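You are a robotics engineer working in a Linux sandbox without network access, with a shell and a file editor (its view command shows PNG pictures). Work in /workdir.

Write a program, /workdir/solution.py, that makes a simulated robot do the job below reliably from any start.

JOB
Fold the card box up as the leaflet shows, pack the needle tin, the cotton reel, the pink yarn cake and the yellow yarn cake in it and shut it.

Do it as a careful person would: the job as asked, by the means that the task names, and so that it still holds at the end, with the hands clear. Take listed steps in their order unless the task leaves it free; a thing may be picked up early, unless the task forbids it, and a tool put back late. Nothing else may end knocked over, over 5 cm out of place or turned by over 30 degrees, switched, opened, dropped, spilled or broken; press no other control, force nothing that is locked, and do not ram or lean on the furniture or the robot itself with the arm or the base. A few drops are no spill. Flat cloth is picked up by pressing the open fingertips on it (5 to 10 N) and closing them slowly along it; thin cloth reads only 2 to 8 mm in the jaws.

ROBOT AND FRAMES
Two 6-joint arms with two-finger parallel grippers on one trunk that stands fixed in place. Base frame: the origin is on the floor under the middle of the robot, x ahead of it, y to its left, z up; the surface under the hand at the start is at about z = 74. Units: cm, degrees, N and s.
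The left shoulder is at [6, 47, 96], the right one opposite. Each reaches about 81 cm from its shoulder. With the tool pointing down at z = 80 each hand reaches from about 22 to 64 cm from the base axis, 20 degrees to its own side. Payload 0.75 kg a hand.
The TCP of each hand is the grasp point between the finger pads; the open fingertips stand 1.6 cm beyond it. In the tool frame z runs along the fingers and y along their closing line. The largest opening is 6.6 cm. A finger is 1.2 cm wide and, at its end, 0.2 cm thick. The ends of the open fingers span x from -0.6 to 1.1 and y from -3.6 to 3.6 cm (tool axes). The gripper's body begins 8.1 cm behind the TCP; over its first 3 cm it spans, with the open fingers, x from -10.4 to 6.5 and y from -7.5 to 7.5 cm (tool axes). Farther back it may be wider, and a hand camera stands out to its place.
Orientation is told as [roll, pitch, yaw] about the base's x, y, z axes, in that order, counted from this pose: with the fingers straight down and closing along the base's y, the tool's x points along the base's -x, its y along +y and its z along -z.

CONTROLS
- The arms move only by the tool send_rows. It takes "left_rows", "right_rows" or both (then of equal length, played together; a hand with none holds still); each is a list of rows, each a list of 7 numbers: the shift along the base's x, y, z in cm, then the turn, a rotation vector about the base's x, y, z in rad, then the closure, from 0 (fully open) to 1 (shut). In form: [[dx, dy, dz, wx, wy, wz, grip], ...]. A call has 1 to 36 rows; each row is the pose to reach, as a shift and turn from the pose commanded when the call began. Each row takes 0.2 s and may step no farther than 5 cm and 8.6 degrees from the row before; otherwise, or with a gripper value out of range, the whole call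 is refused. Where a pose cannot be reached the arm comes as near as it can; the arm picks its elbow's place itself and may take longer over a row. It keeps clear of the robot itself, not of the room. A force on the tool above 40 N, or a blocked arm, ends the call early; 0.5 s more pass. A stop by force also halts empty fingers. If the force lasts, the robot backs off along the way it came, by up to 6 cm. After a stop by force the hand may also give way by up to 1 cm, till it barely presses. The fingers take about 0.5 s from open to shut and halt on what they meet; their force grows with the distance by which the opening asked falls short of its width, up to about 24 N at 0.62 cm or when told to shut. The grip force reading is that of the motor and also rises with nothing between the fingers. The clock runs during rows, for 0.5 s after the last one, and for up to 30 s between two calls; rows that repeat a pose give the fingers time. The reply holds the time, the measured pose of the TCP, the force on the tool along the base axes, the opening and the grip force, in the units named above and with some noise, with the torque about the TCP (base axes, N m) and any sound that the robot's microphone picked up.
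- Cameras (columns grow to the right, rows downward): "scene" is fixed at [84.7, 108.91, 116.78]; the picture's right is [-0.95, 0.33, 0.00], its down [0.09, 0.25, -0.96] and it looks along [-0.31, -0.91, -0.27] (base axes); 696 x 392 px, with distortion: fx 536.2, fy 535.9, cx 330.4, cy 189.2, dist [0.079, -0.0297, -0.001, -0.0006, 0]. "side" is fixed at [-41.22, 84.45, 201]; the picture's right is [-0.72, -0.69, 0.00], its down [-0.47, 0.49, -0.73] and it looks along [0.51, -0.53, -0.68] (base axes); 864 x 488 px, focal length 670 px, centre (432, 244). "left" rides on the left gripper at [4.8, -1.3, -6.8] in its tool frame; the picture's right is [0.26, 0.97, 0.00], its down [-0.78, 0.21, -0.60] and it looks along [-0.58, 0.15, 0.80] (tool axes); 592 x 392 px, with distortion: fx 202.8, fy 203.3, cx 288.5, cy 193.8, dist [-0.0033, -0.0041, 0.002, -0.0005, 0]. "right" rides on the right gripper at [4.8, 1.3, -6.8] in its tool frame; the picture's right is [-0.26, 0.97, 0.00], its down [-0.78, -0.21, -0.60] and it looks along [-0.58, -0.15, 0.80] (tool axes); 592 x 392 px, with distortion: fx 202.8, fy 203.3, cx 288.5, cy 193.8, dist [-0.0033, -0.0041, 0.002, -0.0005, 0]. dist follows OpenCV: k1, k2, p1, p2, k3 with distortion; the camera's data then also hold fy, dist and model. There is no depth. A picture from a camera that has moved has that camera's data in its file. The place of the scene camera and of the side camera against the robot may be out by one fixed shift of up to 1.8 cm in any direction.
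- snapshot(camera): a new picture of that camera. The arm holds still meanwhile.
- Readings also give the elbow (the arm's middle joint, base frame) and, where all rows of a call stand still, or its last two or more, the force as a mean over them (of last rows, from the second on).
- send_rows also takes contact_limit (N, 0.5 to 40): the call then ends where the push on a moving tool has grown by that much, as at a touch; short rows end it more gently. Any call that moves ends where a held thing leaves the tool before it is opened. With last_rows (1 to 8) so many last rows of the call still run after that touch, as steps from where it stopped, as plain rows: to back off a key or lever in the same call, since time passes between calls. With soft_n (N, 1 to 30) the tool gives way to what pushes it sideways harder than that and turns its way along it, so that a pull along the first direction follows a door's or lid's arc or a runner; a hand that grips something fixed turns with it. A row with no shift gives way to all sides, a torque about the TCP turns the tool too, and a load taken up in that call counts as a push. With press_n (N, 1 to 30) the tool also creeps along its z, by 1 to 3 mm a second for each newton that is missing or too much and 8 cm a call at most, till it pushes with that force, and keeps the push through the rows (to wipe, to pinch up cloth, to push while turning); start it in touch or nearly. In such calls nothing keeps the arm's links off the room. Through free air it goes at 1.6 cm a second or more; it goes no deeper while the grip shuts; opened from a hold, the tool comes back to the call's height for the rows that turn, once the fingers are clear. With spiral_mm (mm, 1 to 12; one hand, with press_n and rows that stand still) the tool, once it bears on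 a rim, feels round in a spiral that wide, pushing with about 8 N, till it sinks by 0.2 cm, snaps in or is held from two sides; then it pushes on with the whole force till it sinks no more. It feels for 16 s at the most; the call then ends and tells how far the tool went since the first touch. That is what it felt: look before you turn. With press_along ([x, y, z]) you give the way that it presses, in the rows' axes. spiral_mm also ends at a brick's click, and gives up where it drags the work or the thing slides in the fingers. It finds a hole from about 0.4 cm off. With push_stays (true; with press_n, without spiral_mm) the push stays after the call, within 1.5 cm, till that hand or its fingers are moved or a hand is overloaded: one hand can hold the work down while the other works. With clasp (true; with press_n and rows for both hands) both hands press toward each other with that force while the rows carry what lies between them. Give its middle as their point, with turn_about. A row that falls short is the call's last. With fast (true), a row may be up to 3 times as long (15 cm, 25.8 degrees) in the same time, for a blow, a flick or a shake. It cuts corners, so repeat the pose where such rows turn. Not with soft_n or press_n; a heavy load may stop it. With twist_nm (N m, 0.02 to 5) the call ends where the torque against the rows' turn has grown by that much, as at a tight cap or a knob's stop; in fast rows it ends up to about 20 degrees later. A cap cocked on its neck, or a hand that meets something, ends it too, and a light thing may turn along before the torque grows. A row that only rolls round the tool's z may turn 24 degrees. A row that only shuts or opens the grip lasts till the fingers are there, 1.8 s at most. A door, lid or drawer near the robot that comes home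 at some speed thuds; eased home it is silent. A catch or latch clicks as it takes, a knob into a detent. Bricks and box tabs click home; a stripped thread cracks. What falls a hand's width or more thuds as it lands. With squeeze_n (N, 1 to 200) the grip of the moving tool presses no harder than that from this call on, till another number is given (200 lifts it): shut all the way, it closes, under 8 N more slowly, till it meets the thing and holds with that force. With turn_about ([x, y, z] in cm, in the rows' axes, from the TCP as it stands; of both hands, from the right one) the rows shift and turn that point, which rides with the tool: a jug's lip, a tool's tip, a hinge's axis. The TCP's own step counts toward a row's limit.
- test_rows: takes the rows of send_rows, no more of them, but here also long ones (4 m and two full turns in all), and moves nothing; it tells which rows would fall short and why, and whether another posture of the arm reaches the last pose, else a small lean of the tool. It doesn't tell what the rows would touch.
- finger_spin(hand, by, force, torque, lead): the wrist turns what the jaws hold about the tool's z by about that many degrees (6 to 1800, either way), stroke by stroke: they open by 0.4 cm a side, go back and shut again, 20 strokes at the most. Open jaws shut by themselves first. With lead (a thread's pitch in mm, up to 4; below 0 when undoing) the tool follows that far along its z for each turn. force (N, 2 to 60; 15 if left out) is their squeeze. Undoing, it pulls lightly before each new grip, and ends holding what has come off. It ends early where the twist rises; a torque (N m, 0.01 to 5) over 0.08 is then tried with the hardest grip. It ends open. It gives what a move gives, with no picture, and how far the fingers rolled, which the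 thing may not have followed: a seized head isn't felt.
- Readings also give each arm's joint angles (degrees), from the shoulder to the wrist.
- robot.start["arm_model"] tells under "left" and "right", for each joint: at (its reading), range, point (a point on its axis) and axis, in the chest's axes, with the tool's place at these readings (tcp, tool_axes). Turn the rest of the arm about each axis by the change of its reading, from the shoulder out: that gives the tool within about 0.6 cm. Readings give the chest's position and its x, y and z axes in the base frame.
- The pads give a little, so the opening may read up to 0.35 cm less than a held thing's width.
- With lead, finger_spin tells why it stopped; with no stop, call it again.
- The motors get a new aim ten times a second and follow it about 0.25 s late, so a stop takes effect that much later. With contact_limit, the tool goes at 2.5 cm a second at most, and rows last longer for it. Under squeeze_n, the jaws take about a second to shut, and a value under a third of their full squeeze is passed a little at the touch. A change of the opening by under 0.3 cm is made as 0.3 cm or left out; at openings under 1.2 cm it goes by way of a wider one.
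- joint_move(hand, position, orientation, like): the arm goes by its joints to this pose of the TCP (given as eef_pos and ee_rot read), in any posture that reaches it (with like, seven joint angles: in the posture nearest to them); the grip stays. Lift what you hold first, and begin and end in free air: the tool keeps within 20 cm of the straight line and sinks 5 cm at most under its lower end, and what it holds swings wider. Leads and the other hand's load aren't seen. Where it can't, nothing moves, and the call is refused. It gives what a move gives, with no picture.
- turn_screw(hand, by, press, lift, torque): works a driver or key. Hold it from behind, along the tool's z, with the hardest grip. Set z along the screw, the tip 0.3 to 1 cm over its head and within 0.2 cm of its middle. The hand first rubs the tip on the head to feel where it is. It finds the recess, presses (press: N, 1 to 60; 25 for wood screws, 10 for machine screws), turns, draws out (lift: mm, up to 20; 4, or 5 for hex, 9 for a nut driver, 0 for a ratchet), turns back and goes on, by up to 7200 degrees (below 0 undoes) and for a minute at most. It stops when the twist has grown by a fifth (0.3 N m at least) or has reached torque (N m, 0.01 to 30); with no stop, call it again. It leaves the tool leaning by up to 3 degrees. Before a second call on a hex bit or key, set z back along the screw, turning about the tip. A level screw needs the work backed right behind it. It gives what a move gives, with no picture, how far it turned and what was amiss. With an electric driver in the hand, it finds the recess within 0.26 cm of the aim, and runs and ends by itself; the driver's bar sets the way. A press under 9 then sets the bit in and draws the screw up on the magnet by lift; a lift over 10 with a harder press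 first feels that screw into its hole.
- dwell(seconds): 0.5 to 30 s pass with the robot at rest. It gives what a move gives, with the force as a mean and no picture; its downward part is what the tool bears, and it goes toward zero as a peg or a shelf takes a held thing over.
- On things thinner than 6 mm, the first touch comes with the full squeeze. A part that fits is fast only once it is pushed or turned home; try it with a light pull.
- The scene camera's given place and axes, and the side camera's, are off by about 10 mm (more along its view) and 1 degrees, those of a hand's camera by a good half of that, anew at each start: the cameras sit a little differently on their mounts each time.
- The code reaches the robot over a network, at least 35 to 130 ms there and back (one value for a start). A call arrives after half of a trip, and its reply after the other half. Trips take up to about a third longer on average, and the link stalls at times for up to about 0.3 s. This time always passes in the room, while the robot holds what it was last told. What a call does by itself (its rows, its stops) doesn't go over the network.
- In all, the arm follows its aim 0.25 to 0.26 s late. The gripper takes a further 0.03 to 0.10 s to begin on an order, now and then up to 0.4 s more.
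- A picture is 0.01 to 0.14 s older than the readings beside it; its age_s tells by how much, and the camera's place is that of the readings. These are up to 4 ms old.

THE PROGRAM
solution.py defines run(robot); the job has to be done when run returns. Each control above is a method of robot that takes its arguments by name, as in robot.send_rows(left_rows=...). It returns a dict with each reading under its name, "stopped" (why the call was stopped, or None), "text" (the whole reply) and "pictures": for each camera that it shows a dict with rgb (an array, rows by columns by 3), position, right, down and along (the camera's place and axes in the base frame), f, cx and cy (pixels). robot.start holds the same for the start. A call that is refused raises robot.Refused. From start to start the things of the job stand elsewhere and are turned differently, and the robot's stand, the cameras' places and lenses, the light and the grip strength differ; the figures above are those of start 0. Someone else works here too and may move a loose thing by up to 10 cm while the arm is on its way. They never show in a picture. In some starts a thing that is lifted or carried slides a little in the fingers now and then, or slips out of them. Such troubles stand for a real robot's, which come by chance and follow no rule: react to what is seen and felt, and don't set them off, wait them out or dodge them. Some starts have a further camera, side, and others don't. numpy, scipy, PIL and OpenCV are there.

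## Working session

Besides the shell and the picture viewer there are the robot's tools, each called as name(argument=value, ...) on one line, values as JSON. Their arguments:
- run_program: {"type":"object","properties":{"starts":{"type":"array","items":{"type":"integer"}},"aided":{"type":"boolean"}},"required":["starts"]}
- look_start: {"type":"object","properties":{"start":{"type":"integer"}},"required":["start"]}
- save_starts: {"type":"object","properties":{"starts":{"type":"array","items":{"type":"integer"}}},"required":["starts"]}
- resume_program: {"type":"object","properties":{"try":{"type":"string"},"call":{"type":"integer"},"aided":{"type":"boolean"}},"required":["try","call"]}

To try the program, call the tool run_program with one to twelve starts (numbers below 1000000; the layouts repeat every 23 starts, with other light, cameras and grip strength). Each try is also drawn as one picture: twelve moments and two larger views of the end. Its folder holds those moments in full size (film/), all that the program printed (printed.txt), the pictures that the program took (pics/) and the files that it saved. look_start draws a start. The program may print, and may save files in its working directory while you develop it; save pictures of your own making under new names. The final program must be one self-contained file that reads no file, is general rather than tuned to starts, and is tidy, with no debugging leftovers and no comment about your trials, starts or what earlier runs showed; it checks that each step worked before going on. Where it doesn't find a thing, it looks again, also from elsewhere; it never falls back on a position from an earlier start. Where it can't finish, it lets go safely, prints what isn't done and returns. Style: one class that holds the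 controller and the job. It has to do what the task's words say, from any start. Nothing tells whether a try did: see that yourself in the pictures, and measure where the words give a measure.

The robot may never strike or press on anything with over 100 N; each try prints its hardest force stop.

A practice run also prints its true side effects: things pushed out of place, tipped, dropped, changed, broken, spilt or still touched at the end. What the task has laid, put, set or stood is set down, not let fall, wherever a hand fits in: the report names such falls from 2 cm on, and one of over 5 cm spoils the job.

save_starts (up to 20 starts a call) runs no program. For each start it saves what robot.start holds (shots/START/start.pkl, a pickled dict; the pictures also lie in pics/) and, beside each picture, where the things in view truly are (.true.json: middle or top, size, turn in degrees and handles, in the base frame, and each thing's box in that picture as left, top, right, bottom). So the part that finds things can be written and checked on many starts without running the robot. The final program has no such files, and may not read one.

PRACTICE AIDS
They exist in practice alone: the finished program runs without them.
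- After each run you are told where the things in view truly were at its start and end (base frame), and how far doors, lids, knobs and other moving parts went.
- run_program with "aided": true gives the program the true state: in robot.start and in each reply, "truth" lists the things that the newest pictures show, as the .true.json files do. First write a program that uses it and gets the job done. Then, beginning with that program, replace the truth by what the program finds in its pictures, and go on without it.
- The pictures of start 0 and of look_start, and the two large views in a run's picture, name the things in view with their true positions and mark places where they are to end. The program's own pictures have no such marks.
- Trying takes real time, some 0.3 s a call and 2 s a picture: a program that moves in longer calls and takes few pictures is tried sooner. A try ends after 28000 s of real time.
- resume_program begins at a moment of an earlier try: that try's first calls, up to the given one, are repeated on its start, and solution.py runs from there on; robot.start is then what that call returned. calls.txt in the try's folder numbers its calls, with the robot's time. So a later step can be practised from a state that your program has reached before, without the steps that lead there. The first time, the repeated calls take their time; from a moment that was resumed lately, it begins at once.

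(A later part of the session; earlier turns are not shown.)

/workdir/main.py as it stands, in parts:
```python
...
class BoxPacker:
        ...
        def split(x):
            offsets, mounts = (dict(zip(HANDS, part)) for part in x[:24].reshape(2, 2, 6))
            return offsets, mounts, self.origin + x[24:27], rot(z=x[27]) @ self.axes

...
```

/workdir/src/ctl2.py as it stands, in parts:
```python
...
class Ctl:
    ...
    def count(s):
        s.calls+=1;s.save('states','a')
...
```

```bash
cd /workdir && cat packs.py | head -40; echo ----; cat regrasp.py | head -40; echo ----; ls runs/117_start158 runs/120_start166; for d in runs/117_start* runs/120_start*; do echo "$d: $(cat $d/printed.txt | tr '\n' ' ')"; done; head -5 runs/117_start158/calls.txt
```

```text
import sys,glob
for d in sorted(glob.glob(f'runs/{sys.argv[1]}_start*')):
    L=[l.split() for l in open(d+'/calls.txt')]
    s=''.join({'send_rows':'.','snapshot':'S','test_rows':'t','dwell':'w','joint_move':'J'}[l[3]] for l in L)
    i=s.rindex('w',0,s.rindex('w'))
    print(d[-3:],'clear',s[38:s.index('w')].count('t'),'pack',s[i:s.rindex('S',0,s.rindex('w'))+1])
----
import glob,sys
out=[]
for d in sys.argv[1:]:
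    d=glob.glob(f'runs/*_start{d}')[-1]
    L=[l.split() for l in open(d+'/calls.txt')]
    s=''.join({'send_rows':'.','snapshot':'S','test_rows':'t','dwell':'w','joint_move':'J'}[l[3]] for l in L)
    P=[f for f in sorted(glob.glob(d+'/pics/*.png')) if '/000_' not in f]
    i=s.rindex('w',0,s.rindex('w'))
    j=s.find('St........St',i)
    if j<0: j=s.find('S.t......J',i)
    k=s[:j].count('S')
    out+=[P[k],P[k+2]]
print(' '.join(out))
----
runs/117_start158:
calls.txt
film
film.png
pics
printed.txt
solution.py

runs/120_start166:
calls.txt
film
film.png
pics
printed.txt
solution.py
runs/117_start147: The box is folded, packed and shut. 
runs/117_start148: The box is folded, packed and shut. 
runs/117_start150: The box is folded, packed and shut. 
runs/117_start151: The box is folded, packed and shut. 
runs/117_start152: The box is folded, packed and shut. 
runs/117_start153: The box is folded, packed and shut. 
runs/117_start154: The box is folded, packed and shut. 
runs/117_start155: The box is folded, packed and shut. 
runs/117_start156: The box is folded, packed and shut. 
runs/117_start157: The box is folded, packed and shut. 
runs/117_start158: The box is folded, packed and shut. 
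runs/117_start167: The box is folded, packed and shut. 
runs/120_start159: The box is folded, packed and shut. 
runs/120_start160: The box is folded, packed and shut. 
runs/120_start161: The box is folded, packed and shut. 
runs/120_start162: The box is folded, packed and shut. 
runs/120_start163: The box is folded, packed and shut. 
runs/120_start164: The box is folded, packed and shut. 
runs/120_start165: The box is folded, packed and shut. 
runs/120_start166: The box is folded, packed and shut. 
runs/120_start168: The box is folded, packed and shut. 
runs/120_start169: The box is folded, packed and shut. 
runs/120_start172: The box is folded, packed and shut. 
runs/120_start190: The box is folded, packed and shut. 
1 0.8 s joint_move
2 3.6 s send_rows
3 4.3 s joint_move
4 6.7 s send_rows
5 8.8 s send_rows
```

```bash
cd /workdir && cat > clrpat.py <<'EOF'
import sys,glob
for run in sys.argv[1:]:
  for d in sorted(glob.glob(f'runs/{run}_start*')):
    L=[l.split() for l in open(d+'/calls.txt')]
    s=''.join({'send_rows':'.','snapshot':'S','test_rows':'t','dwell':'w','joint_move':'J'}[l[3]] for l in L)
    w=s.index('w')
    t=s.find('t')
    print(d[-3:], len(s), L[-1][1], s[t:s.rindex('t',0,w)+25] if 0<=t<w else '-')
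EOF
python3 clrpat.py 117 120; python3 packs.py 117; python3 packs.py 120
```

```text
147 494 1102.1 t.St..........S...........S.
148 523 1115.9 t.St.......t.St..........S...........S.
150 480 1031.9 t.St..........S...........S.
151 537 1156.8 t.St..........S...........S.
152 523 1130.6 t.St.......t.St..........S...........S.
153 470 1009.5 -
154 504 1045.3 t.St..........S...........S.
155 482 1065.0 t.St..........S...........S.
156 480 1051.5 t.St.......t.St..........S...........S.
157 534 1123.0 t.St.......t.St..........S...........S.
158 531 1098.7 t.St.......t.St.......t.St.St.......t.St..........S...........S.
167 469 1046.2 t.St..........S...........S.
159 475 1054.8 t.St..........S...........S.
160 498 1056.3 t.St.......t.St..........S...........S.
161 486 1067.0 -
162 510 1081.6 t.St.......t.St..........S...........S.
163 528 1133.6 t.St.......t.St..........S...........S.
164 492 1082.3 t.St..........S...........S.
165 520 1121.6 t.St..........S...........S.
166 491 1058.0 t.St.......t.St.......t.St..........S...........S.
168 504 1076.5 t.St.......t.St.S...S...........S......
169 487 1032.2 t.St..........S...........S.
172 498 1078.9 t.St.......t.St..........S...........S.
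190 510 1088.9 t.St..........S...........S.
147 clear 2 pack w...S.....S.........St.St.........S.St.St.........S.St.S.t..........S.St.S.t..........S.S
148 clear 4 pack w...S.....S.........St.St.........S.St.St.........S.St.S.t..........S.St.S.t..........S.S
150 clear 2 pack w...S.....S.........St.St.........S.St.St.........S.St.S.t..........S.S.t.St..........S.S
151 clear 2 pack w...S.....S.........St.St.........S.St.St........St.S...S.t.St.........S.St.S.t..........S.St.S.t..........S.S
152 clear 4 pack w...S.....S.........St.St........St.S...S.t.St.........S.St.St.........S.St.S.t..........S.St.S.t..........S.S
153 clear 0 pack w...S.....S.........St.St.........S.St.St.........S.St.S.t..........S.St.S.t..........S.S
154 clear 2 pack w...S.....S.........St.St........St.St..St.........S.St.St.........S.St.S.t..........S.St.S.t..........S.S
155 clear 2 pack w...S.....S.........St.St.........S.St.St.........S.St.S.t..........S.St.S.t..........S.S
156 clear 4 pack w...S.....S.........St.St.........S.St.St.........S.St.S.t..........S.St.S.t..........S.S
157 clear 4 pack w...S.....S.........St.St.........S.St.St.........S.St.S.t..........S.St.S.t..........S.S
158 clear 9 pack w...S.....S.........St.St.........S.St.St.........S.St.S.t..........S.St.S.t..........S.S
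167 clear 2 pack w...S.....S.........St.S.t..........S.St.S.t..........S.St.St.........S.St.St.........S.S
159 clear 2 pack w...S.....S.........St.St.........S.St.St.........S.St.S.t..........S.St.S.t..........S.S
160 clear 4 pack w...S.....S.........Sttt.St.........S.St.St.........S.St.S.t..........S.St.S.t..........S.S
161 clear 0 pack w...S.....S.........St.St.........S.St.St........St.St..St.........S.S.t.St..........S.St.S.t..........S.S
162 clear 4 pack w...S.....S.........St.St.........S.St.St.........S.St.S.t..........S.St.S.t..........S.S
163 clear 4 pack w...S.....S.........St.St.........S.St.St........St.S...S.S.t.St.........S.St.S.t..........S.St.S.t..........S.S
164 clear 2 pack w...S.....S.........St.St.........S.St.St.........S.St.S.t..........S.St.S.t..........S.S
165 clear 2 pack w...S.....S.........St.St........St.S...S.t.St.........S.St.St.........S.St.S.t..........S.S.t.St..........S.S
166 clear 6 pack w...S.....S.........St.St.........S.Stt.Stt.........S.St.S.t..........S.St.S.t..........S.S
168 clear 4 pack w...S.....S.........St.S.t..........S.St.S.t..........S.St.St.........S.St.St.........S.S
169 clear 2 pack w...S.....S.........St.St.........S.St.St.........S.St.S.t......J.J.St.St..S.t..........S.St.S.t..........S.S
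172 clear 4 pack w...S.....S.........St.St.........S.St.St.........S.St.S.t..........S.St.S.t..........S.S
190 clear 2 pack w...S.....S.........St.S.t..........S.St.S.t..........S.St.St.........S.St.St.........S.S
```

```bash
cd /workdir && cat sheet.py | head -30; cat > clrpics.py <<'EOF'
import glob,sys
out=[]
for d in sys.argv[1:]:
    d=glob.glob(f'runs/1[12]?_start{d}')[-1]
    L=[l.split() for l in open(d+'/calls.txt')]
    s=''.join({'send_rows':'.','snapshot':'S','test_rows':'t','dwell':'w','joint_move':'J'}[l[3]] for l in L)
    P=[f for f in sorted(glob.glob(d+'/pics/*.png')) if '/000_' not in f]
    w=s.index('w')
    for j in range(w):
        if s[j:j+2]=='St':
            out.append(P[s[:j].count('S')])
print(' '.join(out))
EOF
python3 clrpics.py 158 166; python3 sheet.py 3 $(python3 clrpics.py 158 166)
```

```text
import sys,cv2,numpy as np
fs=sys.argv[2:];cols=int(sys.argv[1]);ims=[]
for f in fs:
    im=cv2.imread(f)[::-1,::-1].copy();cv2.putText(im,f.split('/')[1]+' '+f.split('/')[-1],(5,15),0,0.5,(0,0,255),1);ims.append(im)
while len(ims)%cols: ims.append(ims[0]*0)
im=np.vstack([np.hstack(ims[i:i+cols]) for i in range(0,len(ims),cols)])
cv2.imwrite('v/m.png',cv2.resize(im,None,fx=0.75,fy=0.75,interpolation=cv2.INTER_AREA))
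runs/117_start158/pics/051_right.png runs/117_start158/pics/065_left.png runs/117_start158/pics/078_left.png runs/117_start158/pics/082_left.png runs/117_start158/pics/095_left.png runs/120_start166/pics/051_right.png runs/120_start166/pics/065_left.png runs/120_start166/pics/078_left.png
```

View /workdir/v/m.png

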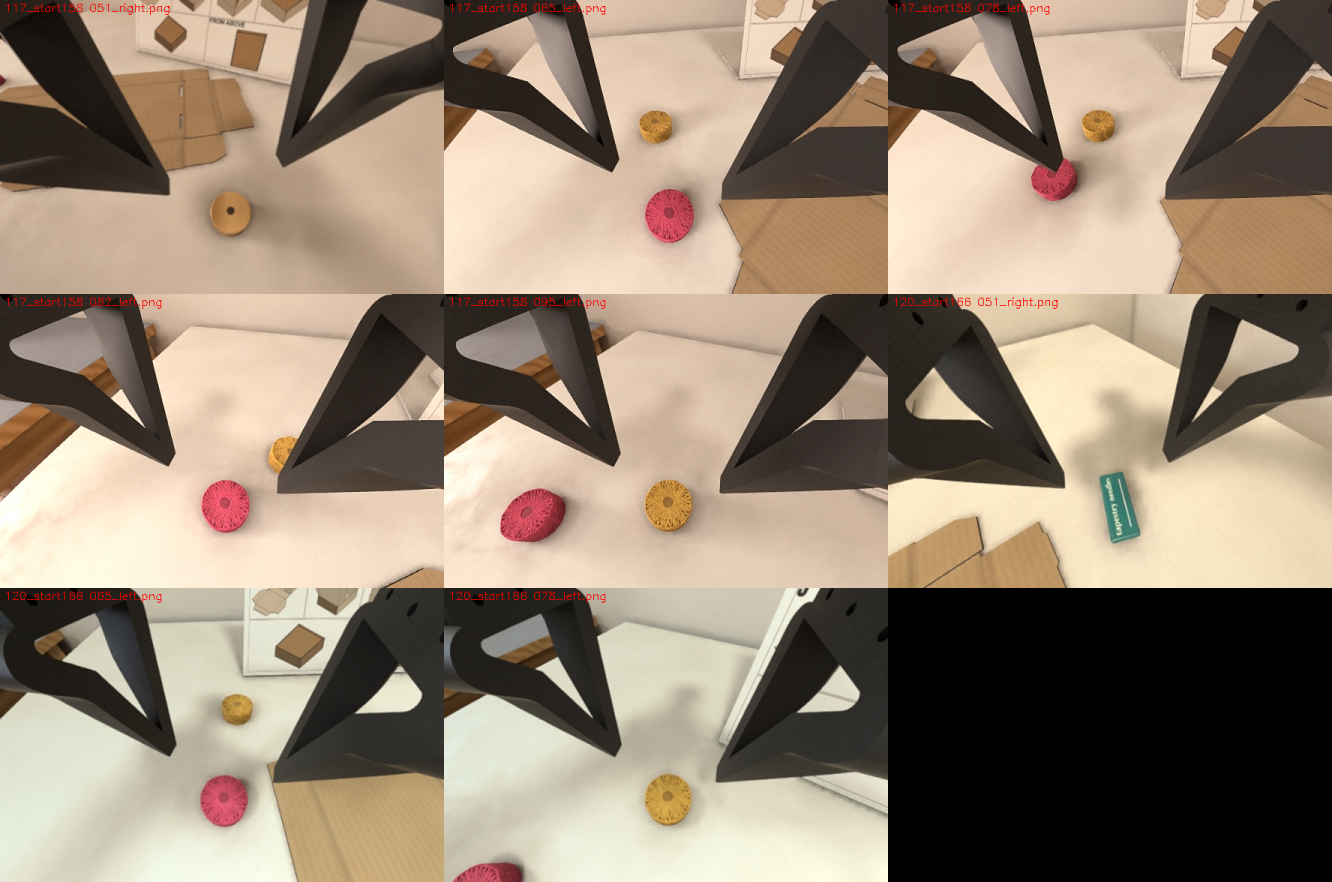

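```bash
cd /workdir && python3 clrpics.py 148 152 156 157 160 162 163 168 172 | wc -w; python3 sheet.py 4 $(python3 clrpics.py 148 152 156 157 160 162 163 168 172) && python3 -c "
import cv2
im=cv2.imread('v/m.png');cv2.imwrite('v/m.png',cv2.resize(im,None,fx=0.75,fy=0.75,interpolation=cv2.INTER_AREA))"
```

```text
0Traceback (most recent call last):
  File "/workdir/clrpics.py", line 11, in <module>
    out.append(P[s[:j].count('S')])
               ~^^^^^^^^^^^^^^^^^^
IndexError: list index out of range
Traceback (most recent call last):
  File "/workdir/clrpics.py", line 11, in <module>
    out.append(P[s[:j].count('S')])
               ~^^^^^^^^^^^^^^^^^^
IndexError: list index out of range
Traceback (most recent call last):
  File "/workdir/sheet.py", line 6, in <module>
    im=np.vstack([np.hstack(ims[i:i+cols]) for i in range(0,len(ims),cols)])
ValueError: need at least one array to concatenate
```

View /workdir/v/m.png

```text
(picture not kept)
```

```bash
cd /workdir && sed -i "s#d=glob.glob(f'runs/1\[12\]?_start{d}')\[-1\]#d=(glob.glob(f'runs/117_start{d}')+glob.glob(f'runs/120_start{d}'))[-1]#" clrpics.py && python3 clrpics.py 148 152 156 157 160 162 163 168 172 | wc -w; python3 sheet.py 4 $(python3 clrpics.py 148 152 156 157 160 162 163 168 172) && python3 -c "
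import cv2
im=cv2.imread('v/m.png');cv2.imwrite('v/m.png',cv2.resize(im,None,fx=0.75,fy=0.75,interpolation=cv2.INTER_AREA))"; md5sum solution.py runs/117_start147/solution.py runs/120_start190/solution.py
```

```text
18
ffdbc72d0925eec459ff4a9c562c5d43  solution.py
ffdbc72d0925eec459ff4a9c562c5d43  runs/117_start147/solution.py
ffdbc72d0925eec459ff4a9c562c5d43  runs/120_start190/solution.py
```

View /workdir/v/m.png

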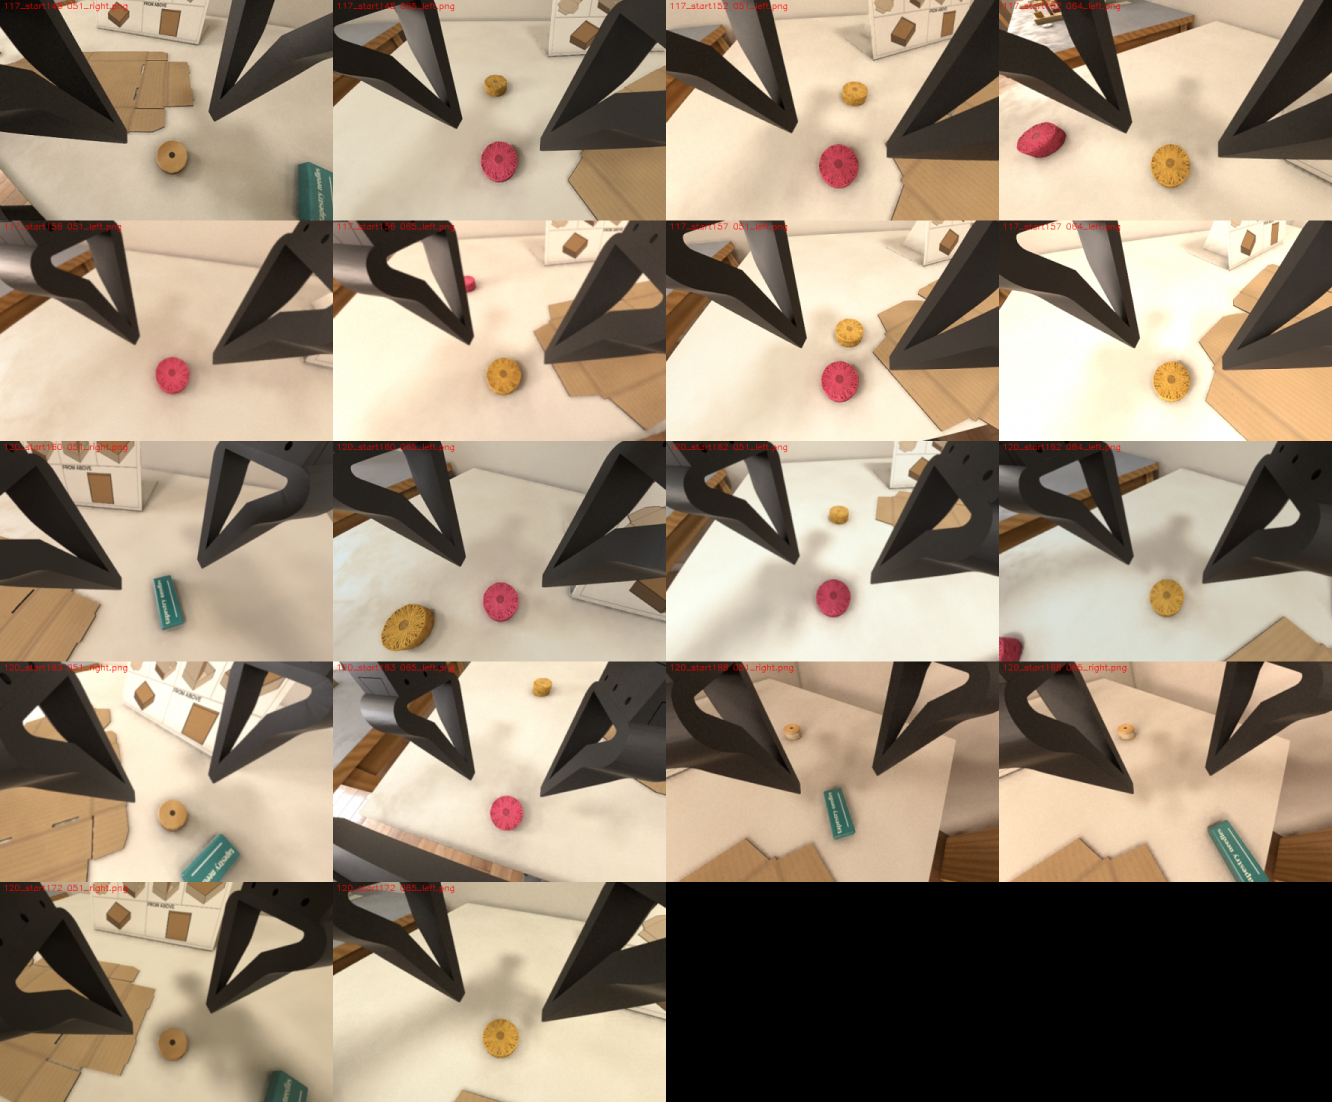

